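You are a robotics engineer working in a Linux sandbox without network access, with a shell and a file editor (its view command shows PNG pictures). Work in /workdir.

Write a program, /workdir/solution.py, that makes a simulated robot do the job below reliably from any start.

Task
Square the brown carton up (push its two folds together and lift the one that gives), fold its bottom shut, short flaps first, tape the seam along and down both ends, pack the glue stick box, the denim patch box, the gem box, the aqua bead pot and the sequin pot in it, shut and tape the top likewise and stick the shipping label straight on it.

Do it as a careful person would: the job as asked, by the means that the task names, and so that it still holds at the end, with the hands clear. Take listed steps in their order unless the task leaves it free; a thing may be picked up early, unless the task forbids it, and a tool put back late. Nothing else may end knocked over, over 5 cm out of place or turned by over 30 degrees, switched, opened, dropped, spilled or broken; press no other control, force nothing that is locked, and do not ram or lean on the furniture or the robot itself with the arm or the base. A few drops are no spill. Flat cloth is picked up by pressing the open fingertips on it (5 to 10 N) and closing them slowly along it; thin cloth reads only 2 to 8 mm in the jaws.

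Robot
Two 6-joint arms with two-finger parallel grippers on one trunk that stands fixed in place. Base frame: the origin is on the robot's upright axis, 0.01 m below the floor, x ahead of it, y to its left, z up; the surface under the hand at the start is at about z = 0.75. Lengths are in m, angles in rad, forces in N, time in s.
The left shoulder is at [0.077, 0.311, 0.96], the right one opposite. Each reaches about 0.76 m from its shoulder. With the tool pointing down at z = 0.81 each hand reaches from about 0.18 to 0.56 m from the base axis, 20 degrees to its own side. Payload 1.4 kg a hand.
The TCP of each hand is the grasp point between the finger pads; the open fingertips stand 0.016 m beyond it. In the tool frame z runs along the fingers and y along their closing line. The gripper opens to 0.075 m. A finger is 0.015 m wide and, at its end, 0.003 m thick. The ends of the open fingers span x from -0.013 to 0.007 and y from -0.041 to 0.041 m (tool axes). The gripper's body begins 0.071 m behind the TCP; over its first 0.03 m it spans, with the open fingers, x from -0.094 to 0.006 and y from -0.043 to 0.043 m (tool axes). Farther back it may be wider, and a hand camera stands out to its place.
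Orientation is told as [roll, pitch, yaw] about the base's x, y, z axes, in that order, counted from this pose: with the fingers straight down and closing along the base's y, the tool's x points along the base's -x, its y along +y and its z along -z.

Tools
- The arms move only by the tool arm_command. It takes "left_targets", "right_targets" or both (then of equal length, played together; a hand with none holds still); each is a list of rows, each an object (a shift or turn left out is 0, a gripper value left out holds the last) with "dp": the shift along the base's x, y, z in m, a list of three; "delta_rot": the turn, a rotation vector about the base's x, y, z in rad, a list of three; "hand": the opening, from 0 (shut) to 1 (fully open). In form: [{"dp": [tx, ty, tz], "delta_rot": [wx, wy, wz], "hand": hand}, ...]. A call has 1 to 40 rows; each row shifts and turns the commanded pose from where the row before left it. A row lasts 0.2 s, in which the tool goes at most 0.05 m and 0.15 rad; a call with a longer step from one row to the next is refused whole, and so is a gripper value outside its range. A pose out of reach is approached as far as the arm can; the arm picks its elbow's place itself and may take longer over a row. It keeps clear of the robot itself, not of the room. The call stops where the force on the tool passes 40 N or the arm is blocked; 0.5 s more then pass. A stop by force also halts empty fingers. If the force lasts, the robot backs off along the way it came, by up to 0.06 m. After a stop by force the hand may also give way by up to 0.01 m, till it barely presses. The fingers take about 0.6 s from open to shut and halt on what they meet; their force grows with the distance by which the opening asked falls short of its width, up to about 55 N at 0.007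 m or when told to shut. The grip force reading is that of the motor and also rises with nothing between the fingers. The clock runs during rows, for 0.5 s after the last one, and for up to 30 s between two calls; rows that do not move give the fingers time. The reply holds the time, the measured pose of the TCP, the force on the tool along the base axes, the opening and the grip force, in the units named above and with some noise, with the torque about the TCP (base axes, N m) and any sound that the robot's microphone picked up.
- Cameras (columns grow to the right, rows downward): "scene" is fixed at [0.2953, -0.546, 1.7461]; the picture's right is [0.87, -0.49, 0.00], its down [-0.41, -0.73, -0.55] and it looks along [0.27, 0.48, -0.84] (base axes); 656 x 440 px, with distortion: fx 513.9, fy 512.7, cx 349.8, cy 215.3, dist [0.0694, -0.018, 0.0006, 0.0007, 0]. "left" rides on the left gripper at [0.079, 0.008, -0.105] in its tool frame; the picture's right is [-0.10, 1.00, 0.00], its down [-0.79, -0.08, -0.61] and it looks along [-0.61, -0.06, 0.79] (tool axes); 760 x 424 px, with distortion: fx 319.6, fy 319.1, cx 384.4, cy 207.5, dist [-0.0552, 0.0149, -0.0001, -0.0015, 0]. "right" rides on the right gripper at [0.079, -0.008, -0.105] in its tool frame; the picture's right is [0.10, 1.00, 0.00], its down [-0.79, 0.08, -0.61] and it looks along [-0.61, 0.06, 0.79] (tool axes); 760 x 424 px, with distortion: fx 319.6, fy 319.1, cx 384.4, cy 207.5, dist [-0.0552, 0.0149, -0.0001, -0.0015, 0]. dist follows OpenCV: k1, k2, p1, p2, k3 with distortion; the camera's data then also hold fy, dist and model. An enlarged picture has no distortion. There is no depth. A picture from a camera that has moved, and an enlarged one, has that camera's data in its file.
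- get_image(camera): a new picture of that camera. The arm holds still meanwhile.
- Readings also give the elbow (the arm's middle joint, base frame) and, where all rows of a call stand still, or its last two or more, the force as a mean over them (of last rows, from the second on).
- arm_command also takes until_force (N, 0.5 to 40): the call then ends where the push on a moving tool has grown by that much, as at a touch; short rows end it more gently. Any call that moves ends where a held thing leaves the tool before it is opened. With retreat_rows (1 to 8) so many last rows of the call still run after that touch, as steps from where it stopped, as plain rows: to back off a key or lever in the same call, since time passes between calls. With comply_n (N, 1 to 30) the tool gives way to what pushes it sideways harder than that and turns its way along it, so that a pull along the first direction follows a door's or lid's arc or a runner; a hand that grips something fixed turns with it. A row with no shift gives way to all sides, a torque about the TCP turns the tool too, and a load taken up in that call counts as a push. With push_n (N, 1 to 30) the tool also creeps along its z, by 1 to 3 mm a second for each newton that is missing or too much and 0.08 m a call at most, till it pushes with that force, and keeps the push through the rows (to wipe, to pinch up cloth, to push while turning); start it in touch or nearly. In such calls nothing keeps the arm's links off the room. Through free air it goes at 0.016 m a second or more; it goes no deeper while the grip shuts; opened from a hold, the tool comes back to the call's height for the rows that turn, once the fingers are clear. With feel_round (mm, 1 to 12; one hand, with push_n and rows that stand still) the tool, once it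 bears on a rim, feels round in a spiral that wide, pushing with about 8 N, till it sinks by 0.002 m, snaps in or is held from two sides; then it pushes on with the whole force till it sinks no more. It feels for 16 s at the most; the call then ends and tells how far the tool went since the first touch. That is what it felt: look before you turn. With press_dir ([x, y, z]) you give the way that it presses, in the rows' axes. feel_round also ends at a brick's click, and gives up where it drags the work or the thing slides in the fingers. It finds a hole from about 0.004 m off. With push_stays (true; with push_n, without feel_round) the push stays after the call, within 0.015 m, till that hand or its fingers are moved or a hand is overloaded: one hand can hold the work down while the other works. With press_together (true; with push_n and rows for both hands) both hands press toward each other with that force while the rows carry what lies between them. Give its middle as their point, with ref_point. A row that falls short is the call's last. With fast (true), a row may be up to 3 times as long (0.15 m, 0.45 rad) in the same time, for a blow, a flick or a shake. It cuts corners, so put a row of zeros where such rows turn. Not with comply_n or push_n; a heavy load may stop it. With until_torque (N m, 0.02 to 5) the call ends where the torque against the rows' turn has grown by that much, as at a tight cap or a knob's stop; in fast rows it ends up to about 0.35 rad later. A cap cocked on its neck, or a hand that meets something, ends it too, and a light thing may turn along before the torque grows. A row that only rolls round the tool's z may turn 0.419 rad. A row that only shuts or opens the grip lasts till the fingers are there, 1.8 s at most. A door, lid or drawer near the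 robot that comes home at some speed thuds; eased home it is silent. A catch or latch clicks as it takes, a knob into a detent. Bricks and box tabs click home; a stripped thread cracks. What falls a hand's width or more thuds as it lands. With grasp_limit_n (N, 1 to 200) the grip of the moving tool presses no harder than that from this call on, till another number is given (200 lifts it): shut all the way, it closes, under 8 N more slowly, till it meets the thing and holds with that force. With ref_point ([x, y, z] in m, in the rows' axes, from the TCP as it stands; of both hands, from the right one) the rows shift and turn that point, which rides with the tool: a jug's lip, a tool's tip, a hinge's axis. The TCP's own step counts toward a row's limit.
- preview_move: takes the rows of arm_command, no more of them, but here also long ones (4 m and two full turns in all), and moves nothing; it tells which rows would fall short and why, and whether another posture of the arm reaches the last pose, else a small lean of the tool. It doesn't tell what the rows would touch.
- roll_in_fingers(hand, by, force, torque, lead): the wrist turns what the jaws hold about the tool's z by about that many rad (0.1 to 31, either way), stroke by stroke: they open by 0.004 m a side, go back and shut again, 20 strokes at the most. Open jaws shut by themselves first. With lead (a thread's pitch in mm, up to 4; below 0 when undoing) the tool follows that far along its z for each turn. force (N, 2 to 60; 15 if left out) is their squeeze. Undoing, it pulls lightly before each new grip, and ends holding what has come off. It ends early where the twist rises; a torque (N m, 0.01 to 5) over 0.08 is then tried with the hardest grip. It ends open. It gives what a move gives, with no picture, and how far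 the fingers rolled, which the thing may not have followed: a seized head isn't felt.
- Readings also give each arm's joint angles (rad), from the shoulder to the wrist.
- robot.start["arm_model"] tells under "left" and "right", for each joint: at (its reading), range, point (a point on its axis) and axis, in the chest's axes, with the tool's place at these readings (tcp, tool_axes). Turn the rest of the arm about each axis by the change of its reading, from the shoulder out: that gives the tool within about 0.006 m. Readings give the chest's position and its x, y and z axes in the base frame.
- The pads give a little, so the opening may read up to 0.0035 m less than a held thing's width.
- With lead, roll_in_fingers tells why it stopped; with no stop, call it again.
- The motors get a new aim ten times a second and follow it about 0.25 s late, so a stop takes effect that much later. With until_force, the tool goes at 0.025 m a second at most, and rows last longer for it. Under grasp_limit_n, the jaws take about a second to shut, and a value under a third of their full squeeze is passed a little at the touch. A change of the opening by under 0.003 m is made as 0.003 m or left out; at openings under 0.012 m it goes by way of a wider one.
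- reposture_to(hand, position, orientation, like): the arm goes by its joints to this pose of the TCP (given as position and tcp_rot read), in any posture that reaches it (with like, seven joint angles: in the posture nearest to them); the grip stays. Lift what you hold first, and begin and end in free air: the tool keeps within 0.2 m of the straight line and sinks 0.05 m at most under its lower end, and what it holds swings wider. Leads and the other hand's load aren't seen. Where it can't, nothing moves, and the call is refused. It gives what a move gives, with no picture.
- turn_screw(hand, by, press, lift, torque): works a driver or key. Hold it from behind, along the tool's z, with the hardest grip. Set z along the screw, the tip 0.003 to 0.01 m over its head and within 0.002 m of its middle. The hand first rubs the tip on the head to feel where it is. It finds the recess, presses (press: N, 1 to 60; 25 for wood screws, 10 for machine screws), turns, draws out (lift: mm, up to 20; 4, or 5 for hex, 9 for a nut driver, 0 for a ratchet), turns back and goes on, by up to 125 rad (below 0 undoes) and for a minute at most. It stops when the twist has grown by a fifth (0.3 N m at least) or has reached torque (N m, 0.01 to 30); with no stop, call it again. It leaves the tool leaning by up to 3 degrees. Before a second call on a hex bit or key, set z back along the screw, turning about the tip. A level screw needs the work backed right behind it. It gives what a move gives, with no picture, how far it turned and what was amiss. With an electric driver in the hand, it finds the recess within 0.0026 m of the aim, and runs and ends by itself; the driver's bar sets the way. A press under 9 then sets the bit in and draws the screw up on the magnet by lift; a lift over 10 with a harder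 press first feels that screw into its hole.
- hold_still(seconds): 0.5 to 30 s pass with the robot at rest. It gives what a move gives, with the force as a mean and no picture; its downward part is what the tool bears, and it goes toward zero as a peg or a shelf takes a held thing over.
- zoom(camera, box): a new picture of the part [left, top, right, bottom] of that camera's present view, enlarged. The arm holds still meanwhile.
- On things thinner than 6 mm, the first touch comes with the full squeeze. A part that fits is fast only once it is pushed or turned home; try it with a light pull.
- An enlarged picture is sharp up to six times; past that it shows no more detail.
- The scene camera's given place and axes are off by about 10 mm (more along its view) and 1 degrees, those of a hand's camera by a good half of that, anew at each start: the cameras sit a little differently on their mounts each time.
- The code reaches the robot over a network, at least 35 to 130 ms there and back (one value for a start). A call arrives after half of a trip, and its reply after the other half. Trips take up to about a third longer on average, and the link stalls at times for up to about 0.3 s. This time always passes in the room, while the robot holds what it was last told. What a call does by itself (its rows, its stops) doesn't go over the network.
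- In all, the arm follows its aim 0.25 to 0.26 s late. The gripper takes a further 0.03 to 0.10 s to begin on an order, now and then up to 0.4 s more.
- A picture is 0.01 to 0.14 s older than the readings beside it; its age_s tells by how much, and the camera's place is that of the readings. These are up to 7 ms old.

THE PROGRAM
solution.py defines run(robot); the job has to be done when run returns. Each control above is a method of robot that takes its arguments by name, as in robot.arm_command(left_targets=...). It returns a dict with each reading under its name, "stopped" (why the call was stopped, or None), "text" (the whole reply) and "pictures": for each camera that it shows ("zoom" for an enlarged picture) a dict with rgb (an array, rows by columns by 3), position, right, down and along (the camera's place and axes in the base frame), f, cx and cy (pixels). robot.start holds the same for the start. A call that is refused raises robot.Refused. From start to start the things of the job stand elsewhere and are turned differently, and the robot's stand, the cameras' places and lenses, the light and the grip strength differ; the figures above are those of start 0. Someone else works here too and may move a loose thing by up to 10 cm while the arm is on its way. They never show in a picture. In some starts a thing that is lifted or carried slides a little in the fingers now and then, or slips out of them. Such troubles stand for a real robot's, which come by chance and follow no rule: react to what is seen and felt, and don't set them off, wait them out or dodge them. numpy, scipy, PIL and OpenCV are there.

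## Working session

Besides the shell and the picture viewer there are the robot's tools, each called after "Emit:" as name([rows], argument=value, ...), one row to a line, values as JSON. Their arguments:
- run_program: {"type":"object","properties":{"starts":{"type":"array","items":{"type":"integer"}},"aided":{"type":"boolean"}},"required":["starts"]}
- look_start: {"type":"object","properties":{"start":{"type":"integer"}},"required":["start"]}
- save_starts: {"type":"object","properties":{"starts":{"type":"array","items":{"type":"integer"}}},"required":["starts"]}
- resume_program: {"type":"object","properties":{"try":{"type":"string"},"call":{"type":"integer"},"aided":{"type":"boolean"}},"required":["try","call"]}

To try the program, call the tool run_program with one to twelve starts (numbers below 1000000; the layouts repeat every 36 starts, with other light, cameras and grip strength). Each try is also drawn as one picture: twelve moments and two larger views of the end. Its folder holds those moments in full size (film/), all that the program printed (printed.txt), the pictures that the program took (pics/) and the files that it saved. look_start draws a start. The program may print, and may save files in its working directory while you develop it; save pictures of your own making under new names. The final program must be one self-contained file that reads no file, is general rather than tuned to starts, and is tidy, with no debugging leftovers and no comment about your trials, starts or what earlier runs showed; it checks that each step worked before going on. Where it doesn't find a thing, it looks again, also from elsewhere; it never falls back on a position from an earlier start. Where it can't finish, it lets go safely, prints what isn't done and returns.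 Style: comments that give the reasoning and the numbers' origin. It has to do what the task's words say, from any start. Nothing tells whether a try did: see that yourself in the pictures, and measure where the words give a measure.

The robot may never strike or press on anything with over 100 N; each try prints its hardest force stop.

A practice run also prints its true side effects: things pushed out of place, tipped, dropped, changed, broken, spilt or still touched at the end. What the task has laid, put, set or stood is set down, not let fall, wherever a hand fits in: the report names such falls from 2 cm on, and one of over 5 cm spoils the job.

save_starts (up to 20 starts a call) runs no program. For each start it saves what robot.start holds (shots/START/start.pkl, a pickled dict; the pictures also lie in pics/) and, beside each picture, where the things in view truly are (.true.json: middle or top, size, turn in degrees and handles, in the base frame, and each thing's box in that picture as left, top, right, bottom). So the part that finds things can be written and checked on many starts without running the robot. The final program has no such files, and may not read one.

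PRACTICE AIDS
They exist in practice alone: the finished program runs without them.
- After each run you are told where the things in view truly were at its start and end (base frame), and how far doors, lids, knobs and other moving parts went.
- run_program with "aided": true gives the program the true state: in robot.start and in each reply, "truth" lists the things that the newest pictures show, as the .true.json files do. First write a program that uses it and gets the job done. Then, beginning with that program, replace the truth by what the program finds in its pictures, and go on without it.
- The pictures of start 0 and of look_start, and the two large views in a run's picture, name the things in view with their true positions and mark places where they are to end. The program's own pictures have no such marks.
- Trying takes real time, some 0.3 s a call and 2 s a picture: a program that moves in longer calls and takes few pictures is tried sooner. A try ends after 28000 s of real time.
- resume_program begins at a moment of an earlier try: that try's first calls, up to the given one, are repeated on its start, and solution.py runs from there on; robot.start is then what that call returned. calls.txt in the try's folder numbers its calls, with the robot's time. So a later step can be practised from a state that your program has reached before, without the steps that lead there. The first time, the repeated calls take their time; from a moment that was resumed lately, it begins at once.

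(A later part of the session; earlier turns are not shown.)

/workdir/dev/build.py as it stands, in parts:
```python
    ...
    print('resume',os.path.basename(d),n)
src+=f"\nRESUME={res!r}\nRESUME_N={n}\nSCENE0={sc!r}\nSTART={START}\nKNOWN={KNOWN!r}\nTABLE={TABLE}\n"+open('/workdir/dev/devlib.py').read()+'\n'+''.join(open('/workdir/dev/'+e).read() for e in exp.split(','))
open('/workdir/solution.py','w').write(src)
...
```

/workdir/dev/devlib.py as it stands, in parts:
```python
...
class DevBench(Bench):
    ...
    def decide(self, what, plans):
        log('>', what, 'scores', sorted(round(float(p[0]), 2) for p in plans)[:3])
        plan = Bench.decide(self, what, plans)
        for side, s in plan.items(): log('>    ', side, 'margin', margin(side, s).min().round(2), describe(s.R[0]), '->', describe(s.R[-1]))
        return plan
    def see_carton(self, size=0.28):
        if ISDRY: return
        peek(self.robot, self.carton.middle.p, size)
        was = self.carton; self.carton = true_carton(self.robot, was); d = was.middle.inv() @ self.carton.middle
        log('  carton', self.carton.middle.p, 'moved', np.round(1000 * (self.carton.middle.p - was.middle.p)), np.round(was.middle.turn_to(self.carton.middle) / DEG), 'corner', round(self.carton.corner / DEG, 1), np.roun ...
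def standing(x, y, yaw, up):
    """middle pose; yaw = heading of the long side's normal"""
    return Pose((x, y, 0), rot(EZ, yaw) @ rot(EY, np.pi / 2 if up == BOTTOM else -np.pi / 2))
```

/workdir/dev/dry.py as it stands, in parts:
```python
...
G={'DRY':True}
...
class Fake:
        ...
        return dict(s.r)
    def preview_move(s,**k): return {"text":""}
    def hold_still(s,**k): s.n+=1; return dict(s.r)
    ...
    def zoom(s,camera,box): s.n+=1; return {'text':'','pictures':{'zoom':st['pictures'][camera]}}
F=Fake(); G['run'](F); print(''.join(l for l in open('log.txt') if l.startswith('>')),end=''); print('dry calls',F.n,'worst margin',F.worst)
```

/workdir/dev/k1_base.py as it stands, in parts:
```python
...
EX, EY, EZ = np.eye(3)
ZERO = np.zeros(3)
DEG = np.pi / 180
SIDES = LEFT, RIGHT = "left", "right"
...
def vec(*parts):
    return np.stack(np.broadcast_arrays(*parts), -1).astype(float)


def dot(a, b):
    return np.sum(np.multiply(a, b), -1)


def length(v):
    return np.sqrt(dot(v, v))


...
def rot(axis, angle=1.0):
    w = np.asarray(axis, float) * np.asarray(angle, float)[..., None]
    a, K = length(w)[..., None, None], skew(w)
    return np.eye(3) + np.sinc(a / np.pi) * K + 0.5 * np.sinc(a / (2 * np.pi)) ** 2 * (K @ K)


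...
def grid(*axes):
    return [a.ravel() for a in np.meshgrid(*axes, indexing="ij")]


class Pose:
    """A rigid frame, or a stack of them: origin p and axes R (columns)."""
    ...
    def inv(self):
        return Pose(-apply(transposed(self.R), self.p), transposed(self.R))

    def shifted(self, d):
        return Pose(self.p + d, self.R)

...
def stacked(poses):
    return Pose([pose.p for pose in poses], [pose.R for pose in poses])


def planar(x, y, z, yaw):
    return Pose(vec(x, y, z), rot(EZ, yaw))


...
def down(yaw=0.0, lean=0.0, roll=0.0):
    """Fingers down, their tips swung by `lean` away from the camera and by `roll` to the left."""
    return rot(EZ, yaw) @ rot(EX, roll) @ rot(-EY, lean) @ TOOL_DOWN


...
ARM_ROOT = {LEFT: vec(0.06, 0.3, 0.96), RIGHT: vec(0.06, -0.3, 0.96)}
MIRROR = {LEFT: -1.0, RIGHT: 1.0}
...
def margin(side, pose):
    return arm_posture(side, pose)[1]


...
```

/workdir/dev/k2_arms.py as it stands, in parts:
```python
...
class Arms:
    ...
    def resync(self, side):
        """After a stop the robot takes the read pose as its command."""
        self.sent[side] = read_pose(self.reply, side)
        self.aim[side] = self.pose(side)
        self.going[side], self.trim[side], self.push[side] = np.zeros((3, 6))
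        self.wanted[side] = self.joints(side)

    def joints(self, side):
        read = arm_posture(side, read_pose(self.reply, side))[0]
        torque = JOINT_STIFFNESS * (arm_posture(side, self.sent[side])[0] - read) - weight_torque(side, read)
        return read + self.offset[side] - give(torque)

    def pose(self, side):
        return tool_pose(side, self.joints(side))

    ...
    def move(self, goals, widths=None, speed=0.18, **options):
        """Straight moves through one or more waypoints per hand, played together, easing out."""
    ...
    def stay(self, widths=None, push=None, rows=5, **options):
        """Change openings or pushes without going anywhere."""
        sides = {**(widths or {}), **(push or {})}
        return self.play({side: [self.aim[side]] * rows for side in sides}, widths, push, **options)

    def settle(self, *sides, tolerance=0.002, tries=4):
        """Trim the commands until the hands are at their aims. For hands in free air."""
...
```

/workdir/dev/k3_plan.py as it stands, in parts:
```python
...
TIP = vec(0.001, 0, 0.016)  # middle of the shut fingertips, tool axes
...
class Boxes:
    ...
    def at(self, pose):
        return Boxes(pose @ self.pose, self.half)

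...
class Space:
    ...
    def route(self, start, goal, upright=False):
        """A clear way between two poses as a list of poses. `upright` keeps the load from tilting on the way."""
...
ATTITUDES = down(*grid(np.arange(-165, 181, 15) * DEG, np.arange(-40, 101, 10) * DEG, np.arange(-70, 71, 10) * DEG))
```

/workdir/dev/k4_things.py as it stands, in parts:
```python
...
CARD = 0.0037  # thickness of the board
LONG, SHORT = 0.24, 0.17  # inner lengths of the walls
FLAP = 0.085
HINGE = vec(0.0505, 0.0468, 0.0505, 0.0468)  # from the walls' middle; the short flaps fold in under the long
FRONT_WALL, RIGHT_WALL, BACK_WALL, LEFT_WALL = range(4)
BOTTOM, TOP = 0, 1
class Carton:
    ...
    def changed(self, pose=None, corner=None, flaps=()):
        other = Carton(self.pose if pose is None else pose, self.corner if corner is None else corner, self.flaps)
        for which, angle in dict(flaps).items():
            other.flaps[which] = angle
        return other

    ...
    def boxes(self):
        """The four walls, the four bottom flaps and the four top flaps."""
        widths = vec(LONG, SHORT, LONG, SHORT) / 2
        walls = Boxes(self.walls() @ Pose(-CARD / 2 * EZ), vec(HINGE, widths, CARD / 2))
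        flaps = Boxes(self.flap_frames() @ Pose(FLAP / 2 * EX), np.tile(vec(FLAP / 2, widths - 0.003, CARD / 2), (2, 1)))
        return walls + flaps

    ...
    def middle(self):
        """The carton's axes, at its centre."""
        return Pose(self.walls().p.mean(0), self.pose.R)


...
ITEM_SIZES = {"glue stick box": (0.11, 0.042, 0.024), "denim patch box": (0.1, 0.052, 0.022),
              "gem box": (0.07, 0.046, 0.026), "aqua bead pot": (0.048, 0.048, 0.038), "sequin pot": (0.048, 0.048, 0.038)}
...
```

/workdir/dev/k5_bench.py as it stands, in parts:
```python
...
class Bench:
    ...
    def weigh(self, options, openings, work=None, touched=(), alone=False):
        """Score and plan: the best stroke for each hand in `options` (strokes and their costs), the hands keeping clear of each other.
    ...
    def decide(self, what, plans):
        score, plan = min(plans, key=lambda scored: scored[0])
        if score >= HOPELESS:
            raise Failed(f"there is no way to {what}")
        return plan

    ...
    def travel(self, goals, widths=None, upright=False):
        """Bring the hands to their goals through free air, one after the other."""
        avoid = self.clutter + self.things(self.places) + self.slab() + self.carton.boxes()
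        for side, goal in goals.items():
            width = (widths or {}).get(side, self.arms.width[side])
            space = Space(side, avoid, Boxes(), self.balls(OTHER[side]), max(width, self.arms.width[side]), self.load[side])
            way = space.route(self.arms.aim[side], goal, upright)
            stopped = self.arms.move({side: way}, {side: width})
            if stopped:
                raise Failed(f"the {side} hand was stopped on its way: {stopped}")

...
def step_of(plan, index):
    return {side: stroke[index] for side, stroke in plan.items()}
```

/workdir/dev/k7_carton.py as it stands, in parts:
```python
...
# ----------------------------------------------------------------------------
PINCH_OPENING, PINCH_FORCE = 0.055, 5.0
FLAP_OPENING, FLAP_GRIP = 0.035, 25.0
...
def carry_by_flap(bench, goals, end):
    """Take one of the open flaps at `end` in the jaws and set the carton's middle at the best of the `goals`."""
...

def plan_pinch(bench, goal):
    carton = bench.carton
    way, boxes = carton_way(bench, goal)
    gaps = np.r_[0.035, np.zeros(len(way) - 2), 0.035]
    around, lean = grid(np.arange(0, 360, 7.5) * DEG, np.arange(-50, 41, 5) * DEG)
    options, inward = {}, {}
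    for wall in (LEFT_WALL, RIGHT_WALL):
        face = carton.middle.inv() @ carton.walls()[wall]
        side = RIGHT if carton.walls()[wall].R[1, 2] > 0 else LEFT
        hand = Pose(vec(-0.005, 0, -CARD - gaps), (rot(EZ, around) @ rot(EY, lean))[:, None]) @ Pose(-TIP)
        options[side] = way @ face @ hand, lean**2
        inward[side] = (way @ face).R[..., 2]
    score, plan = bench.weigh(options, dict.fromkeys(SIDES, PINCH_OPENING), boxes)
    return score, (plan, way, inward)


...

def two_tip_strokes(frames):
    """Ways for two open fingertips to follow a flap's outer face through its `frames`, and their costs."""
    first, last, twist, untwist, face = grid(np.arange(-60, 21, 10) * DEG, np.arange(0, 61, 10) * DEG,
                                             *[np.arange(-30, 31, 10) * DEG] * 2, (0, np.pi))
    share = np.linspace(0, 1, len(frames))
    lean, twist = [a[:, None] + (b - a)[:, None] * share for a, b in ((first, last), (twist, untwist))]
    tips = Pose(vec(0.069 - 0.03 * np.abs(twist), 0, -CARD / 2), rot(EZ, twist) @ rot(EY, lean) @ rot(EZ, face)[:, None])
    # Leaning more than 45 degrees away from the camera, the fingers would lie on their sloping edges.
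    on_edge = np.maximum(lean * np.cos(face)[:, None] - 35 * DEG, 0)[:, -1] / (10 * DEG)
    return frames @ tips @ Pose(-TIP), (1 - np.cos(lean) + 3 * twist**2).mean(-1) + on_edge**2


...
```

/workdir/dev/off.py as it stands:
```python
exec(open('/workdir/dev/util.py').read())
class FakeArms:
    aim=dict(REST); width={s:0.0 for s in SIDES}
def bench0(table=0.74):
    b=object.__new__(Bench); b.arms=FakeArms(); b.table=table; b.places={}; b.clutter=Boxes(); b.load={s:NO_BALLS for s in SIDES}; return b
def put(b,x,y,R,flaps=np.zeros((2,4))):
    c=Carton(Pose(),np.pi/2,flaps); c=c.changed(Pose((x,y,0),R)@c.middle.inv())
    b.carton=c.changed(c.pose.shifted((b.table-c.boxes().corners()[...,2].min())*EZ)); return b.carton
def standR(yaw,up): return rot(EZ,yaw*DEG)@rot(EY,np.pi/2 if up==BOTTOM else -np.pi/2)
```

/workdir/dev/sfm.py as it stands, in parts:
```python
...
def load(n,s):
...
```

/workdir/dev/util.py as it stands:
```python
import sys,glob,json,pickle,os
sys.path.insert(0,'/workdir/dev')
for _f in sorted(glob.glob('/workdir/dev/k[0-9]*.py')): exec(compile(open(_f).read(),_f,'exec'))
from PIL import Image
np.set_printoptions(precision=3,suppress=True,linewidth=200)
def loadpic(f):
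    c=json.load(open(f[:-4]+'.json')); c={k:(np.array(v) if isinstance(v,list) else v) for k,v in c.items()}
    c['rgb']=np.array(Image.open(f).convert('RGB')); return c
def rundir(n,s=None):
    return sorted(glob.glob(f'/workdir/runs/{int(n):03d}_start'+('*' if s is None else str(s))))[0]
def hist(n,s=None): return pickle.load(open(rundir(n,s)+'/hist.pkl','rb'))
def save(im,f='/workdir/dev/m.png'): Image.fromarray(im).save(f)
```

Emit:
resume_program(try="046_start28", call=240, aided=true)

```text
start 28: the program ran to its end; ended at 727 s after 38 calls; force stops 0; side effects: none; picture: runs/047_start28/film.png
truly, at the start (base frame, m): brown carton middle [0.493, 0.022, 0.75], turned -91.0 degrees; glue stick box middle [0.617, 0.331, 0.768], turned -80.0 degrees; brown carton inside top [0.449, 0.023, 0.836], turned -91.0 degrees; denim patch box middle [0.538, 0.317, 0.767], turned -80.0 degrees; gem box middle [0.458, 0.303, 0.769], turned -80.0 degrees; aqua bead pot middle [0.373, 0.334, 0.775], turned -80.0 degrees; sequin pot middle [0.389, 0.245, 0.775], turned -80.0 degrees; shipping label middle [0.673, -0.267, 0.823], turned -87.0 degrees; brown carton back bottom flap middle [0.396, -0.145, 0.76], turned to 0.0 degrees (shut 90.0, open 0.0); brown carton front bottom flap middle [0.4, 0.024, 0.75], turned to 0.0 degrees (shut 90.0, open 0.0); brown carton right bottom flap middle [0.399, -0.181, 0.753], turned to -0.0 degrees (shut 90.0, open 0.0); brown carton left bottom flap middle [0.404, 0.059, 0.757], turned to 0.0 degrees (shut 90.0, open 0.0); brown carton back wall middle [0.49, -0.147, 0.76], turned to 178.0 degrees (shut 90.0, open 0.0); brown carton right wall middle [0.489, -0.183, 0.753], turned to 2.0 degrees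 (shut 90.0, open 0.0); brown carton left wall middle [0.494, 0.057, 0.757], turned to 2.0 degrees (shut 90.0, open 0.0); brown carton back top flap middle [0.583, -0.15, 0.76], turned to 0.0 degrees (shut 90.0, open 0.0)
truly, at the end (base frame, m): brown carton middle [0.338, -0.037, 0.884], turned -90.0 degrees; glue stick box middle [0.617, 0.332, 0.768], turned -80.0 degrees; brown carton inside top [0.424, -0.036, 0.929], turned -90.0 degrees; gem box middle [0.458, 0.304, 0.769], turned -80.0 degrees; aqua bead pot middle [0.373, 0.335, 0.775], turned -80.0 degrees; sequin pot middle [0.389, 0.246, 0.775], turned -80.0 degrees; shipping label middle [0.673, -0.267, 0.823], turned -87.0 degrees; brown carton right wall middle [0.425, -0.156, 0.884], turned to 90.8 degrees (shut 90.0, open 0.0); brown carton left wall middle [0.423, 0.087, 0.884], turned to 90.8 degrees (shut 90.0, open 0.0); brown carton left top flap middle [0.423, 0.087, 0.795], turned to 0.2 degrees (shut 90.0, open 0.0); brown carton right top flap middle [0.425, -0.155, 0.795], turned to 1.5 degrees (shut 90.0, open 0.0); brown carton left bottom flap middle [0.424, 0.044, 0.931], turned to 89.9 degrees (shut 90.0, open 0.0); brown carton back wall middle [0.511, -0.033, 0.884], turned to 89.2 degrees (shut 90.0, open 0.0); brown carton back top flap middle [0.51, -0.033, 0.791], turned to 1.2 degrees (shut 90.0, open 0.0); brown carton back bottom flap middle [0.468, -0.033, 0.935], turned to 90.2 degrees (shut 90.0, open 0.0); brown carton front bottom flap middle [0.381, -0.036, 0.935], turned to 90.1 degrees (shut 90.0, open 0.0)
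truly, parts that move: brown carton back bottom flap turns from 90 (shut) to 0 (open) degrees: 0 at the start, 0 to 90.2 on the way, 90.2 at the end; brown carton front bottom flap turns from 90 (shut) to 0 (open) degrees: 0 at the start, 0 to 90.2 on the way, 90.1 at the end; brown carton right bottom flap turns from 90 (shut) to 0 (open) degrees: -0 at the start, -0 to 90 on the way, 89.9 at the end; brown carton left bottom flap turns from 90 (shut) to 0 (open) degrees: 0 at the start, 0 to 90 on the way, 89.9 at the end; brown carton back wall turns from 90 (shut) to 0 (open) degrees: 178 at the start, 89.1 to 178 on the way, 89.2 at the end; brown carton right wall turns from 90 (shut) to 0 (open) degrees: 2 at the start, 2 to 90.8 on the way, 90.8 at the end; brown carton left wall turns from 90 (shut) to 0 (open) degrees: 2 at the start, 2 to 90.8 on the way, 90.8 at the end; brown carton back top flap turns from 90 (shut) to 0 (open) degrees: 0 at the start, 0 to 1.2 on the way, 1.2 at the end
['plan = bench.decide("carry the carton", flap_carries(bench, goals, end))', 'plan = Bench.decide(self, what, plans)', 'raise Failed(f"there is no way to {what}")', '<run_path>.Failed: there is no way to carry the carton']
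```

```bash
cd /workdir && W=230 dev/L "" 3 520 | sed -E 's/bb=.*//; s/ w[0-9.]+//g; s/([LR])\[[^]]*\]/\1/g'
```

```text
runs/047_start28
#242 | R e[-1 -3 -1] r[0 0 -1] F[-8 2 -8]
#243 | R e[-4 3 3] r[1 0 1] F[0 -2 -10]
#244 | L e[7 -2 -9] r[0 -2 1] F[0 -2 -6] C[0.366, -0.154, 0.884] y-52 t90 
#245 | R e[-5 4 -5] r[1 1 0] F[1 1 0] C[0.366, -0.154, 0.884] y-52 t90 fb=90 rb=90 W=90.8
#246 | R e[-3 3 -4] r[1 1 0] F[0 2 -1]
#247 | R e[-4 3 -5] r[1 1 0] F[-1 2 5]
#248 | R e[-4 3 -5] r[1 1 0] F[0 1 3]
#249 | R e[1 1 -3] r[1 0 0] F[0 2 -4]
gun [0.001 0.004 0. ] 2.0000000000000155
#251 | R e[-1 -1 1] r[0 0 0] F[0 1 -5] C[0.366, -0.154, 0.884] y-52 t90 
 carton [0.433 -0.099 0.884] moved [2. -3. -0.] [0. 0. -0.] corner 91.0 [[90, 90, 90, 90], [0, 0, 1, 0]]
> turn the carton scores [0.86]
> left margin 0.23 z[0.58 -0.77 -0.26] cam[-0.26 0.12 -0.96] -> z[-0.02 -0.97 -0.26] cam[-0.13 0.26 -0.96]
> right margin 0.2 z[0.14 0.95 -0.29] cam[-0.94 0.22 0.25] -> z[0.7 0.66 -0.29] cam[-0.61 0.76 0.25]
#253 | L e[4 -2 -14] r[-1 0 1] F[2 1 5] C[0.366, -0.154, 0.884] y-52 t90 
#254 | R e[-3 0 -6] r[-1 1 0] F[-12 5 1] C[0.366, -0.154, 0.884] y-52 t90 
#255 | L e[2 0 -9] r[-2 0 0] F[-8 10 4] | R e[6 -7 -2] r[-1 -1 -1] F[13 -9 -3] C[0.368, -0.153, 0.884] y-51 t90 
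#256 | L e[1 0 -11] r[-1 0 0] F[-10 10 0] | R e[5 -7 -4] r[-1 -2 -1] F[11 -6 -4] C[0.369, -0.153, 0.888] y-50 t90 
#257 | L e[-1 2 -23] r[0 2 0] F[-4 4 -8] | R e[4 -4 -3] r[-1 -2 0] F[4 -4 -4] C[0.367, -0.151, 0.891] y-50 t90 
#258 | L e[3 4 -19] r[0 2 1] F[-10 5 2] | R e[4 -5 -8] r[-3 -1 -1] F[10 -7 -3] C[0.365, -0.123, 0.89] y-59 t90 
#259 | L e[4 1 -16] r[-1 1 1] F[-10 4 1] | R e[8 -6 -8] r[-3 0 -3] F[9 -8 -4] C[0.359, -0.098, 0.89] y-69 t90 
#260 | L e[6 0 -14] r[-1 1 2] F[-9 3 0] | R e[8 -7 -8] r[-2 0 -3] F[6 -7 -4] C[0.358, -0.07, 0.892] y-78 t89 
#261 | L e[8 0 -13] r[-1 1 2] F[-10 0 0] | R e[8 -9 -7] r[-2 0 -3] F[6 -7 -4] C[0.359, -0.042, 0.891] y-88 t89 
#262 | L e[6 0 -8] r[-2 1 1] F[0 5 4] | R e[12 -7 9] r[-2 -5 -4] F[-1 -6 8] C[0.356, -0.041, 0.885] y-89 t90 
#263 | L e[5 3 -13] r[-2 1 1] F[-4 -2 3] | R e[6 -5 1] r[-1 -2 -2] F[0 0 3] C[0.356, -0.039, 0.884] y-89 t90 
#264 | L e[7 0 -12] r[-1 1 1] F[-8 -6 2] | R e[-2 1 -9] r[0 2 0] F[-2 2 -4] C[0.355, -0.039, 0.884] y-89 t90 
 carton [0.442 -0.035 0.884] moved [2. 5. 1.] [0. 0. 2.] corner 90.9 [[90, 90, 90, 90], [0, 0, 1, 0]]
> turn the carton scores [0.58]
> left margin 0.29 z[0.47 -0.85 -0.25] cam[0.73 0.53 -0.43] -> z[-0.25 -0.86 -0.45] cam[-0.43 0.51 -0.74]
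> right margin 0.25 z[0.45 0.89 -0.13] cam[-0.86 0.46 0.23] -> z[-0.13 0.87 -0.47] cam[0.22 0.49 0.84]
#266 | L e[3 -3 -16] r[-1 1 -2] F[1 0 5]
#267 | R e[1 0 -3] r[0 1 -1] F[-4 4 5]
#268 | L e[7 3 -11] r[-1 1 0] F[-5 6 4] | R e[3 -5 -2] r[0 0 -1] F[1 -5 4] C[0.36, -0.035, 0.884] y-88 t90 
#269 | L e[6 1 -11] r[-1 0 0] F[-6 8 2] | R e[13 -7 -2] r[-1 -1 -4] F[-1 -7 5] C[0.365, -0.043, 0.885] y-85 t90 
#270 | L e[2 -3 -15] r[-1 2 -1] F[-1 5 -7] | R e[19 -9 -10] r[-2 1 -7] F[6 -5 -8] C[0.366, -0.049, 0.896] y-83 t92 
#271 | L e[4 -2 -12] r[-1 0 -1] F[-2 3 -6] | R e[15 -8 -12] r[-6 -2 -4] F[-1 -4 -5] C[0.325, -0.05, 0.884] y-84 t90 
#272 | L e[6 0 -13] r[-1 0 0] F[-9 4 -2] | R e[10 -7 -16] r[-6 -3 -1] F[-6 -3 2] C[0.328, -0.045, 0.884] y-87 t90 
#273 | L e[8 4 -13] r[-1 1 2] F[-11 5 -1] | R e[-1 -5 -19] r[-6 -1 1] F[-6 -5 1] C[0.338, -0.041, 0.884] y-87 t90 
#274 | L e[7 4 -16] r[0 0 1] F[-13 3 1] | R e[-7 -4 -17] r[-6 -1 3] F[-8 -5 2] C[0.339, -0.04, 0.884] y-89 t90 
#275 | L e[6 5 -13] r[0 0 1] F[0 6 4] | R e[-7 -4 -16] r[-6 0 3] F[-6 -5 3] C[0.339, -0.04, 0.884] y-89 t90 lb=90 rb=90 W=90.8
#276 | L e[5 6 -16] r[0 1 1] F[0 0 2] | R e[2 -4 -7] r[-2 -1 0] F[-4 1 2] C[0.339, -0.037, 0.889] y-89 t90 lb=90 rb=90 W=90.8
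#277 | L e[4 -1 -10] r[-1 1 1] F[-11 -3 1] | R e[0 1 -1] r[0 0 0] F[-6 5 2] C[0.338, -0.037, 0.884] y-90 t90 lb=90 rb=90 W=90.8
true_carton residual 0.0031407260489524774
 carton [0.424 -0.035 0.884] moved [4. 5. 47.] [0. -90. 0.] corner 90.8 [[90, 90, 90, 90], [0, 2, 1, 0]]
> carry the carton scores [40.0, 40.0, 40.0]
Traceback (most recent call last):
 File "solution.py", line 997, in run
 experiment(spy, arms)
 ~~~~~~~~~~^^^^^^^^^^^
 File "solution.py", line 1093, in experiment
 carry_by_flap(b,[(standing(0.41,-0.05,y*DEG,TOP),0) for y in range(0,360,15)],TOP); b.see_carton(0.3)
 ~~~~~~~~~~~~~^^^^^^^^^^^^^^^^^^^^^^^^^^^^^^^^^^^^^^^^^^^^^^^^^^^^^^^^^^^^^^^^^^^^^
 File "solution.py", line 739, in carry_by_flap
 plan = bench.decide("carry the carton", flap_carries(bench, goals, end))
 File "solution.py", line 1046, in decide
 plan = Bench.decide(self, what, plans)
 File "solution.py", line 668, in decide
 raise Failed(f"there is no way to {what}")
<run_path>.Failed: there is no way to carry the carton
real time 87
```

View /workdir/dev/m.png

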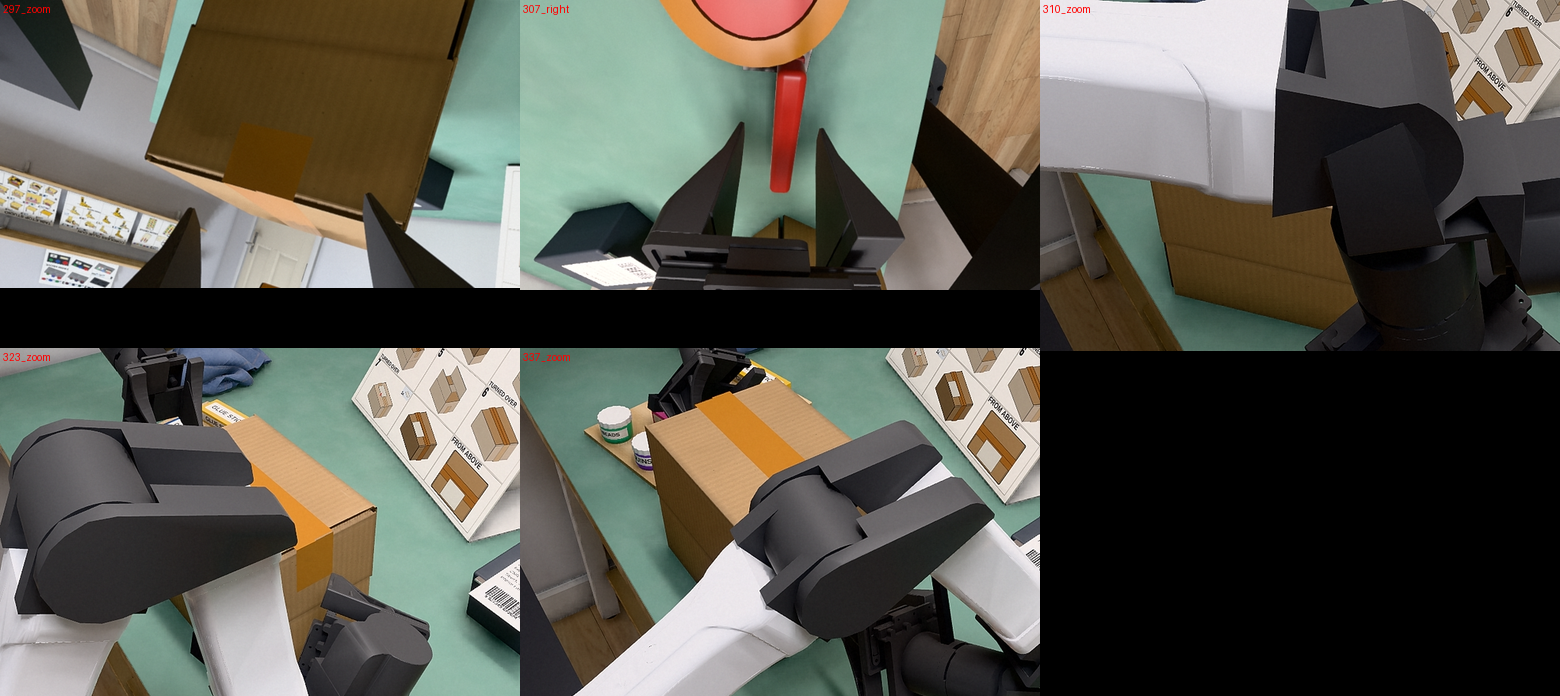

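```bash
cd /workdir && python3 - <<'E'
s=open('dev/k7_carton.py').read()
i=s.index('def plan_pinch'); j=s.index('def two_tip_strokes')
s=s[:i]+'''def plan_roll(bench, wall, place, turn):
    """Scored plan for rolling the upturned carton onto a long `wall`, to end at `place`, turned about the vertical by `turn`."""
    carton, start = bench.carton, bench.carton.middle
    way_round = 1 if wall == BACK_WALL else -1
    shape, axis = carton.boxes().at(start.inv()), start.R[:, 1] * way_round
    edge, hinge = vec(HINGE[0] + FLAP, 0, way_round * (SHORT / 2 + CARD)), vec(-0.022, 0, -way_round * 0.06)
    end = Pose((*place, bench.table + SHORT / 2 + CARD), rot(EZ, turn) @ rot(axis, np.pi / 2) @ start.R)
    # Held there, it hangs tipped by about 60 degrees, which is well past the dead point of 45.
    landing = end.turned(np.outer(vec(-30, -15, 0) * DEG, rot(EZ, turn) @ axis), end @ edge)
    hanging = start.turned(60 * DEG * axis, start @ hinge)
    hanging = hanging.shifted((bench.table + 0.025 - (hanging @ edge)[2]) * EZ)
    way = stacked([start, start, hanging, landing[0].shifted(0.025 * EZ), *landing, end])
    gaps = np.r_[0.035, np.zeros(len(way) - 2), 0.035]
    turned = rot(EZ, turn * (np.arange(len(way)) > 2) * vec(0, 0.5, 1)[:, None, None]) @ ATTITUDES[:, None]
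    turned = turned.reshape(-1, len(way), 3, 3)
    options, inward = {}, {}
    for side in SIDES:
        out = -MIRROR[side] * np.sign(start.R[1, 1])
        inward[side] = -out * way.R[..., 1]
        tips = Pose(way @ (hinge + out * vec(0, LONG / 2 + CARD + gaps, 0)), turned)
        options[side] = tips @ Pose(-TIP), 3 * (1 - dot(turned[..., 2], inward[side]).min(-1))
    score, plan = bench.weigh(options, dict.fromkeys(SIDES, 0), [shape.at(pose) for pose in way])
    return score, (plan, way, inward)


def roll_over(bench, plans):
    """Two shut fingertips on the short walls make a hinge, by which the carton is rolled over its lower edge."""
    arms, carton = bench.arms, bench.carton
    plan, way, inward = bench.decide("turn the carton over", plans)
    bench.travel(step_of(plan, 0), dict.fromkeys(SIDES, 0))
    arms.settle(*SIDES, tolerance=0.004, tries=2)
    arms.move(step_of(plan, 1), speed=0.04)
    for k in range(1, len(way) - 1):
        arms.move(step_of(plan, k), speed=0.05, push={side: PINCH_FORCE * inward[side][k] for side in SIDES})
    arms.stay(push=dict.fromkeys(SIDES, ZERO), rows=3)
    arms.move(step_of(plan, -1), speed=0.06)
    bench.carton = carton.changed(way[-1] @ carton.middle.inv() @ carton.pose)


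'''+s[j:]
s=s.replace("PINCH_OPENING, PINCH_FORCE = 0.055, 5.0","PINCH_FORCE = 7.0")
open('dev/k7_carton.py','w').write(s)
s=open('dev/k2_arms.py').read()
s=s.replace('''    def joints(self, side):''','''    def anchor(self, side):
        """After a row that fell short the robot's command is unknown; this sets it outright. For free air."""
        self.resync(side)
        try:
            self.reply = self.robot.reposture_to(hand=side, position=self.reply[side + "_position"],
                                                 orientation=self.reply[side + "_tcp_rot"],
                                                 like=self.reply[side + "_joint angles"])
        except self.robot.Refused:
            pass

    def joints(self, side):''')
open('dev/k2_arms.py','w').write(s)
s=open('dev/k5_bench.py').read()
s=s.replace('''            way = space.route(self.arms.aim[side], goal, upright)
            stopped = self.arms.move({side: way}, {side: width})
            if stopped:
''','''            for _ in range(2):
                stopped = self.arms.move({side: space.route(self.arms.aim[side], goal, upright)}, {side: width})
                if not stopped and length(self.arms.pose(side).p - goal.p) < 0.01:
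                    break
                self.arms.anchor(side)
            if stopped:
''')
open('dev/k5_bench.py','w').write(s)
s=open('dev/devlib.py').read()
s=s.replace("for side, s in plan.items(): log","for side, s in (plan if isinstance(plan, dict) else plan[0]).items(): log")
open('dev/devlib.py','w').write(s)
s=open('dev/dry.py').read()
s=s.replace("    def preview_move","    def reposture_to(s,**k): return dict(s.r)\n    def preview_move")
s=s.replace("F=Fake();","G['Arms'].pose=lambda self,side: self.aim[side] if side in self.aim else G['read_pose'](self.reply,side)\nF=Fake();")
open('dev/dry.py','w').write(s)
E
cat > dev/t1.py <<'E'
exec(open('/workdir/dev/off.py').read())
b=bench0(); fl=[[np.pi/2]*4,[0]*4]
for x,y in ((0.43,-0.1),(0.43,-0.03),(0.47,-0.05)):
  for yaw in (0,30,40,50):
    c=put(b,x,y,standR(yaw,BOTTOM),fl)
    print(x,y,yaw,[[round(float(plan_roll(b,w,(0.43,-0.05),(g-yaw)*DEG)[0]),1) for g in (-20,0,20,40)] for w in (BACK_WALL,FRONT_WALL)])
E
time python3 dev/t1.py
cat > dev/e8.py <<'E'
def experiment(robot, A):
    b=DevBench(robot,A)
    roll_over(b,[plan_roll(b,BACK_WALL,(0.44,-0.05),20*DEG)]); b.see_carton(0.3)
    carry_by_flap(b,[(standing(0.41,-0.05,y*DEG,TOP),0) for y in range(0,360,15)],TOP); b.see_carton(0.3)
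E
dev/B tp.py,e8.py 28 047 278
```

```text
0.43 -0.1 0 [[0.4, 0.3, 0.4, 1.1], [0.4, 0.3, 0.4, 1.1]]
0.43 -0.1 30 [[1.1, 1.0, 1.0, 1.1], [1.0, 0.8, 0.8, 1.1]]
0.43 -0.1 40 [[1.5, 1.3, 1.3, 1.4], [1.3, 1.1, 1.0, 1.2]]
0.43 -0.1 50 [[1.8, 1.7, 1.7, 1.8], [1.7, 1.4, 1.5, 1.5]]
0.43 -0.03 0 [[0.3, 0.2, 0.5, 1.2], [0.4, 0.2, 0.5, 1.1]]
0.43 -0.03 30 [[0.8, 0.8, 0.7, 1.1], [0.8, 0.6, 0.6, 1.1]]
0.43 -0.03 40 [[1.3, 1.2, 1.2, 1.4], [1.1, 0.9, 0.9, 1.1]]
0.43 -0.03 50 [[1.6, 1.4, 1.4, 1.5], [1.4, 1.4, 1.4, 1.4]]
0.47 -0.05 0 [[0.3, 0.2, 0.5, 1.1], [0.4, 0.3, 0.5, 1.1]]
0.47 -0.05 30 [[0.9, 0.8, 0.8, 1.1], [1.0, 0.8, 0.8, 1.1]]
0.47 -0.05 40 [[1.3, 1.2, 1.2, 1.2], [1.5, 1.1, 1.1, 1.3]]
0.47 -0.05 50 [[1.7, 1.6, 1.6, 1.7], [1.9, 1.5, 1.5, 1.7]]
resume 047_start28 278
> turn the carton over scores [0.52]
>     left margin 0.23 z[ 0.2  -0.97 -0.16] cam[-0.37  0.08 -0.93] -> z[ 0.2  -0.97 -0.16] cam[-0.37  0.08 -0.93]
>     right margin 0.23 z[ 0.43  0.86 -0.26] cam[-0.9   0.39 -0.22] -> z[ 0.11  0.96 -0.26] cam[-0.97  0.06 -0.22]
> carry the carton scores [0.15, 0.15, 0.15]
>     left margin 0.26 z[ 0.99 -0.17  0.  ] cam[0.17 0.99 0.  ] -> z[ 0.44 -0.25 -0.87] cam[-0.75  0.44 -0.5 ]
dry calls 19 worst margin (np.float64(0.081), 13, 'left', array([0.489, 0.084, 1.206]))
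real	0m23.831s
user	0m22.681s
sys	0m0.835s
```

Emit:
resume_program(try="047_start28", call=278, aided=true)

```text
start 28: the program ran to its end; ended at 773 s after 22 calls; force stops 0; side effects: none; picture: runs/048_start28/film.png
truly, at the start (base frame, m): brown carton middle [0.493, 0.022, 0.75], turned -91.0 degrees; glue stick box middle [0.617, 0.331, 0.768], turned -80.0 degrees; brown carton inside top [0.449, 0.023, 0.836], turned -91.0 degrees; denim patch box middle [0.538, 0.317, 0.767], turned -80.0 degrees; gem box middle [0.458, 0.303, 0.769], turned -80.0 degrees; aqua bead pot middle [0.373, 0.334, 0.775], turned -80.0 degrees; sequin pot middle [0.389, 0.245, 0.775], turned -80.0 degrees; shipping label middle [0.673, -0.267, 0.823], turned -87.0 degrees; brown carton back bottom flap middle [0.396, -0.145, 0.76], turned to 0.0 degrees (shut 90.0, open 0.0); brown carton front bottom flap middle [0.4, 0.024, 0.75], turned to 0.0 degrees (shut 90.0, open 0.0); brown carton right bottom flap middle [0.399, -0.181, 0.753], turned to -0.0 degrees (shut 90.0, open 0.0); brown carton left bottom flap middle [0.404, 0.059, 0.757], turned to 0.0 degrees (shut 90.0, open 0.0); brown carton back wall middle [0.49, -0.147, 0.76], turned to 178.0 degrees (shut 90.0, open 0.0); brown carton right wall middle [0.489, -0.183, 0.753], turned to 2.0 degrees (shut 90.0, open 0.0); brown carton left wall middle [0.494, 0.057, 0.757], turned to 2.0 degrees (shut 90.0, open 0.0); brown carton back top flap middle [0.583, -0.15, 0.76], turned to 0.0 degrees (shut 90.0, open 0.0)
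truly, at the end (base frame, m): brown carton middle [0.454, 0.036, 0.8], turned -29.0 degrees; shipping label middle [0.673, -0.267, 0.823], turned -87.0 degrees; brown carton front top flap middle [0.454, 0.036, 0.894], turned to 0.2 degrees (shut 90.0, open 0.0); brown carton left top flap middle [0.305, 0.018, 0.89], turned to 1.4 degrees (shut 90.0, open 0.0); brown carton right top flap middle [0.518, -0.097, 0.89], turned to 0.8 degrees (shut 90.0, open 0.0); brown carton back top flap middle [0.369, -0.114, 0.894], turned to 1.1 degrees (shut 90.0, open 0.0); brown carton front bottom flap middle [0.433, -0.002, 0.75], turned to 90.0 degrees (shut 90.0, open 0.0); brown carton left wall middle [0.304, 0.019, 0.8], turned to 90.8 degrees (shut 90.0, open 0.0); brown carton right wall middle [0.518, -0.098, 0.8], turned to 90.8 degrees (shut 90.0, open 0.0); brown carton back wall middle [0.368, -0.115, 0.8], turned to 89.2 degrees (shut 90.0, open 0.0); brown carton left bottom flap middle [0.342, -0.003, 0.754], turned to 89.9 degrees (shut 90.0, open 0.0); brown carton back bottom flap middle [0.389, -0.077, 0.75], turned to 90.1 degrees (shut 90.0, open 0.0); red tape gun middle [0.388, -0.503, 0.777], turned -108.0 degrees; label feeder middle [0.699, -0.266, 0.785], turned -87.0 degrees
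truly, parts that move: brown carton back bottom flap turns from 90 (shut) to 0 (open) degrees: 0 at the start, 0 to 90.2 on the way, 90.1 at the end; brown carton front bottom flap turns from 90 (shut) to 0 (open) degrees: 0 at the start, 0 to 90.1 on the way, 90 at the end; brown carton right bottom flap turns from 90 (shut) to 0 (open) degrees: -0 at the start, -0 to 90 on the way, 89.9 at the end; brown carton left bottom flap turns from 90 (shut) to 0 (open) degrees: 0 at the start, 0 to 90 on the way, 89.9 at the end; brown carton back wall turns from 90 (shut) to 0 (open) degrees: 178 at the start, 89.2 to 178 on the way, 89.2 at the end; brown carton right wall turns from 90 (shut) to 0 (open) degrees: 2 at the start, 2 to 90.8 on the way, 90.8 at the end; brown carton left wall turns from 90 (shut) to 0 (open) degrees: 2 at the start, 2 to 90.8 on the way, 90.8 at the end; brown carton back top flap turns from 90 (shut) to 0 (open) degrees: 0 at the start, 0 to 1.3 on the way, 1.1 at the end
```

```bash
cd /workdir && W=230 dev/L "" 3 520 | sed -E 's/[a-z]b=.*//; s/([LR])\[[^]]*\]/\1/g'
```

```text
runs/048_start28
> turn the carton over scores [0.52]
> left margin 0.23 z[0.2 -0.97 -0.16] cam[-0.37 0.08 -0.93] -> z[0.2 -0.97 -0.16] cam[-0.37 0.08 -0.93]
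> right margin 0.23 z[0.43 0.86 -0.26] cam[-0.9 0.39 -0.22] -> z[0.11 0.96 -0.26] cam[-0.97 0.06 -0.22]
#279 | L e[4 0 -12] r[-1 2 1] F[0 2 4] w0.0 C[0.338, -0.037, 0.884] y-90 t90 
#280 repo t=730.2 | L e[2 -1 2] r[0 -1 0] F[1 -1 -1] w0.0
#281 | L e[0 0 -1] r[0 0 0] F[0 -2 -5] w0.0
#282 | R e[1 0 -2] r[0 1 -1] F[5 -2 -3] w0.0
#283 | L e[-2 3 -2] r[0 1 0] F[0 5 4] w0.0 | R e[0 -2 0] r[0 0 0] F[5 -5 -4] w0.0 C[0.342, -0.03, 0.884] y-90 t90 
#284 | L e[-2 0 -2] r[0 0 0] F[0 10 3] w0.0 | R e[8 -5 0] r[-1 2 -4] F[2 -8 0] w0.0 C[0.346, -0.034, 0.885] y-88 t90 
#285 | L e[-9 -5 -2] r[-1 2 -2] F[0 3 -6] w0.0 | R e[14 -9 -11] r[-2 5 -7] F[0 -5 -6] w0.0 C[0.335, -0.038, 0.953] y-84 t113 
#286 | L e[-2 -1 -2] r[0 0 0] F[4 6 0] w0.0 | R e[5 -5 -1] r[1 2 -2] F[-5 3 -1] w0.0 C[0.333, -0.086, 0.969] y-70 t130 
#287 | L e[0 -1 6] r[-1 -1 0] F[-2 9 6] w0.0 | R e[7 -6 18] r[5 1 -4] F[3 -5 5] w0.0 C[0.336, -0.088, 0.96] y-70 t132 
#288 | L e[6 2 2] r[0 -2 1] F[-10 6 1] w0.0 | R e[1 -5 1] r[1 3 -2] F[-8 -2 0] w0.0 C[0.38, -0.066, 0.951] y-74 t167 
#289 | L e[7 3 1] r[0 -2 1] F[-9 5 2] w0.0 | R e[0 -5 4] r[0 4 -2] F[-10 -3 4] w0.0 C[0.425, -0.048, 0.928] y-74 t177 
#290 | L e[4 3 -2] r[0 -1 1] F[1 0 3] w0.0 | R e[3 -6 1] r[0 0 -1] F[-11 4 2] w0.0 C[0.421, -0.049, 0.923] y-75 t180 
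#291 | L e[0 0 -2] r[1 0 1] F[6 -2 -5] w0.0 | R e[0 -1 -4] r[0 0 0] F[-12 8 2] w0.0
 carton [0.42 -0.048 0.836] moved [-20. 2. -0.] [0. -0. -5.] corner 90.9 [[90, 90, 90, 90], [-1, 1, 1, 2]]
> carry the carton scores [0.16, 0.16, 0.16]
> left margin 0.22 z[0.97 -0.25 -0.01] cam[0.25 0.97 -0.01] -> z[0.43 -0.26 -0.87] cam[-0.75 0.43 -0.5 ]
#293 | R e[0 3 0] r[1 0 0] F[5 -2 4] w0.0
#294 | L e[1 0 -2] r[0 0 0] F[-1 2 4] w35.0 C[0.421, -0.049, 0.923] y-75 t180 
#295 | L e[-1 3 -12] r[2 0 0] F[1 -7 -6] w35.0 C[0.421, -0.049, 0.923] y-75 t180 
#296 | L e[0 2 -8] r[1 0 0] F[0 -6 -5] w3.0
#297 | L e[-3 9 -4] r[2 1 1] F[2 0 6] w3.0 C[0.454, 0.036, 0.801] y-29 t90 
#298 | L e[2 4 -3] r[0 0 1] F[1 -1 4] w35.0 C[0.454, 0.036, 0.8] y-29 t90 
#299 | L e[1 3 -1] r[0 0 1] F[-2 1 -4] w35.0 C[0.454, 0.036, 0.8] y-29 t90 
#300 zoom scene C[0.454, 0.036, 0.8] y-29 t90 
 carton [0.411 -0.04 0.801] moved [1. 10. 0.] [-0. 0. 1.] corner 91.0 [[90, 90, 90, 90], [0, 1, 1, 1]]
real time 53
```

View /workdir/dev/m.png

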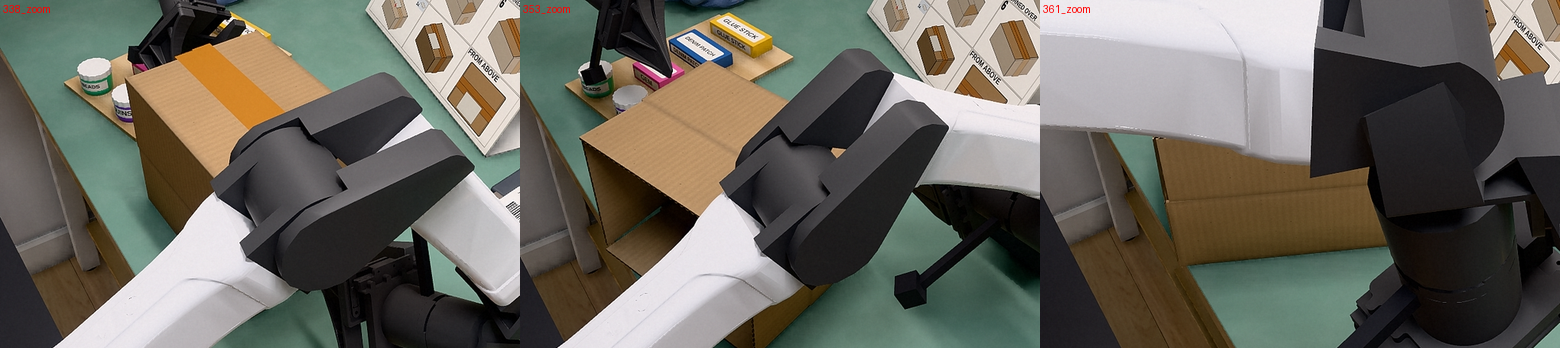

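```bash
cd /workdir
cat >> dev/off.py <<'E'
def known(s):
    K={}
    for f in glob.glob(f'/workdir/shots/{s%36}/pics/*.true.json'):
        d=json.load(open(f))
        for t in (d if isinstance(d,list) else d.get('things',d)): K[t['name']]=t
    return K
E
cat > dev/t1.py <<'E'
exec(open('/workdir/dev/off.py').read())
for s in range(36):
    K=known(s); row=[]
    for n,size in ITEM_SIZES.items():
        if n not in K: row.append('   ?   '); continue
        t=K[n]; P=planar(*t['centre'],t['yaw']*DEG)
        yaw,lean,roll,dx=grid((0,np.pi) if 'box' in n else np.arange(0,360,15)*DEG,np.arange(-30,46,5)*DEG,np.arange(-60,61,2.5)*DEG,(-0.02,0,0.02) if size[0]>0.08 else (0,))
        G=P@Pose(vec(dx,0,0),down(yaw,lean,roll)); ok=margin(LEFT,G)>0.1
        i=np.argmin(np.where(ok,np.abs(roll)+0.02*np.abs(lean),9))
        row.append(f"r{length((P.p-ARM_ROOT[LEFT])[:2]):.2f} {abs(roll[i])/DEG if ok[i] else 99:2.0f}/{lean[i]/DEG:3.0f}")
    print(f"{s:2d} yaw{K['glue stick box']['yaw']:5.0f} z{K['glue stick box']['centre'][2]:.3f}",' | '.join(row))
print({n:K[n]['size'] for n in ITEM_SIZES if n in K})
E
python3 dev/t1.py
```

```text
 0 yaw   91 z0.770 r0.36  0/  0 | r0.44  0/  0 | r0.52  0/  0 | r0.61  0/ 30 | r0.59  0/ 25
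 1 yaw  -89 z0.758 r0.46  0/  0 | r0.38  0/  0 | r0.30  0/  0 | r0.23  0/  0 | r0.22  0/  0
 2 yaw   85 z0.761 r0.34  0/  0 | r0.41  0/  0 | r0.49  0/  0 | r0.56  0/-20 | r0.58  0/-20
 3 yaw -100 z0.766 r0.59 15/  0 | r0.51  0/  0 | r0.43  0/  0 | r0.35  0/  0 | r0.36  0/  0
 4 yaw  -87 z0.769 r0.63 22/  0 | r0.56  0/-25 | r0.48  0/  0 | r0.39  0/  0 | r0.43  0/  0
 5 yaw  -75 z0.760 r0.54  2/  0 | r0.46  0/  0 | r0.38  0/  0 | r0.29  0/  0 | r0.31  0/  0
 6 yaw  -88 z0.766 r0.56  5/  0 | r0.48  0/  0 | r0.40  0/  0 | r0.31  0/  0 | r0.34  0/  0
 7 yaw -103 z0.757 r0.50  0/  0 | r0.43  0/  0 | r0.35  0/  0 | r0.29  0/  0 | r0.26  0/  0
 8 yaw   92 z0.760 r0.23  0/  0 | r0.31  0/  0 | r0.39  0/  0 | r0.48  0/  0 | r0.47  0/  0
 9 yaw   94 z0.751 r0.39  0/  0 | r0.47  0/  0 | r0.55  5/  0 | r0.63  0/ 35 | r0.62  0/ 35
10 yaw  -95 z0.758 r0.43  0/  0 | r0.36  0/  0 | r0.27  0/  0 | r0.19  0/  0 | r0.21  0/  0
11 yaw   96 z0.753 r0.17  0/  0 | r0.24  0/  0 | r0.33  0/  0 | r0.40  0/  0 | r0.41  0/  0
12 yaw  -80 z0.754 r0.50  0/  0 | r0.43  0/  0 | r0.35  0/  0 | r0.26  0/  0 | r0.30  0/  0
13 yaw  -94 z0.750 r0.49  0/  0 | r0.41  0/  0 | r0.33  0/  0 | r0.26  0/  0 | r0.25  0/  0
14 yaw   94 z0.767 r0.38  0/  0 | r0.45  0/  0 | r0.54  2/  0 | r0.62  0/ 35 | r0.61  0/ 30
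15 yaw  -88 z0.755 r0.41  0/  0 | r0.33  0/  0 | r0.25  0/  0 | r0.19  0/  0 | r0.17  0/  0
16 yaw   89 z0.760 r0.23  0/  0 | r0.31  0/  0 | r0.39  0/  0 | r0.47  0/  0 | r0.47  0/  0
17 yaw  -98 z0.757 r0.49  0/  0 | r0.42  0/  0 | r0.34  0/  0 | r0.29  0/  0 | r0.25  0/  0
18 yaw -101 z0.751 r0.56 10/  0 | r0.48  0/  0 | r0.40  0/  0 | r0.33  0/  0 | r0.32  0/  0
19 yaw  -88 z0.766 r0.58 12/  0 | r0.50  0/  0 | r0.41  0/  0 | r0.34  0/  0 | r0.34  0/  0
20 yaw  -87 z0.761 r0.41  0/  0 | r0.33  0/  0 | r0.25  0/  0 | r0.19  0/  0 | r0.17  0/  0
21 yaw  -88 z0.756 r0.55  0/ -5 | r0.47  0/  0 | r0.39  0/  0 | r0.31  0/  0 | r0.35  0/  0
22 yaw  -90 z0.757 r0.52  0/  0 | r0.45  0/  0 | r0.36  0/  0 | r0.30  0/  0 | r0.28  0/  0
23 yaw  -94 z0.761 r0.66 28/ 35 | r0.59  7/-15 | r0.51  0/  0 | r0.46  0/  0 | r0.42  0/  0
24 yaw   83 z0.751 r0.33  0/  0 | r0.41  0/  0 | r0.49  0/  0 | r0.57  0/-15 | r0.57  0/-25
25 yaw  -81 z0.758 r0.53  2/  0 | r0.45  0/  0 | r0.37  0/  0 | r0.31  0/  0 | r0.29  0/  0
26 yaw  -75 z0.764 r0.53  0/  0 | r0.45  0/  0 | r0.37  0/  0 | r0.28  0/  0 | r0.32  0/  0
27 yaw   92 z0.756 r0.24  0/  0 | r0.31  0/  0 | r0.39  0/  0 | r0.48  0/  0 | r0.46  0/  0
28 yaw  -80 z0.768 r0.56  7/  0 | r0.48  0/  0 | r0.40  0/  0 | r0.31  0/  0 | r0.33  0/  0
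29 yaw  -85 z0.751 r0.65 30/ 10 | r0.58 12/  0 | r0.49  0/  0 | r0.41  0/  0 | r0.42  0/  0
30 yaw  -91 z0.761 r0.45  0/  0 | r0.37  0/  0 | r0.29  0/  0 | r0.20  0/  0 | r0.23  0/  0
31 yaw  179 z0.764 r0.38  0/  0 | r0.39  0/  0 | r0.41  0/  0 | r0.48  0/  0 | r0.40  0/  0
32 yaw  -79 z0.770 r0.60 18/  0 | r0.52  0/  0 | r0.44  0/  0 | r0.36  0/  0 | r0.36  0/  0
33 yaw  -88 z0.752 r0.63 25/  0 | r0.55  5/  0 | r0.47  0/  0 | r0.39  0/  0 | r0.40  0/  0
34 yaw  -87 z0.759 r0.56  7/  0 | r0.48  0/  0 | r0.40  0/  0 | r0.33  0/  0 | r0.32  0/  0
35 yaw  -91 z0.767 r0.44  0/  0 | r0.36  0/  0 | r0.28  0/  0 | r0.20  0/  0 | r0.23  0/  0
{'glue stick box': [0.11, 0.042, 0.024], 'denim patch box': [0.1, 0.052, 0.022], 'gem box': [0.07, 0.046, 0.026], 'aqua bead pot': [0.048, 0.048, 0.038], 'sequin pot': [0.048, 0.048, 0.038]}
```

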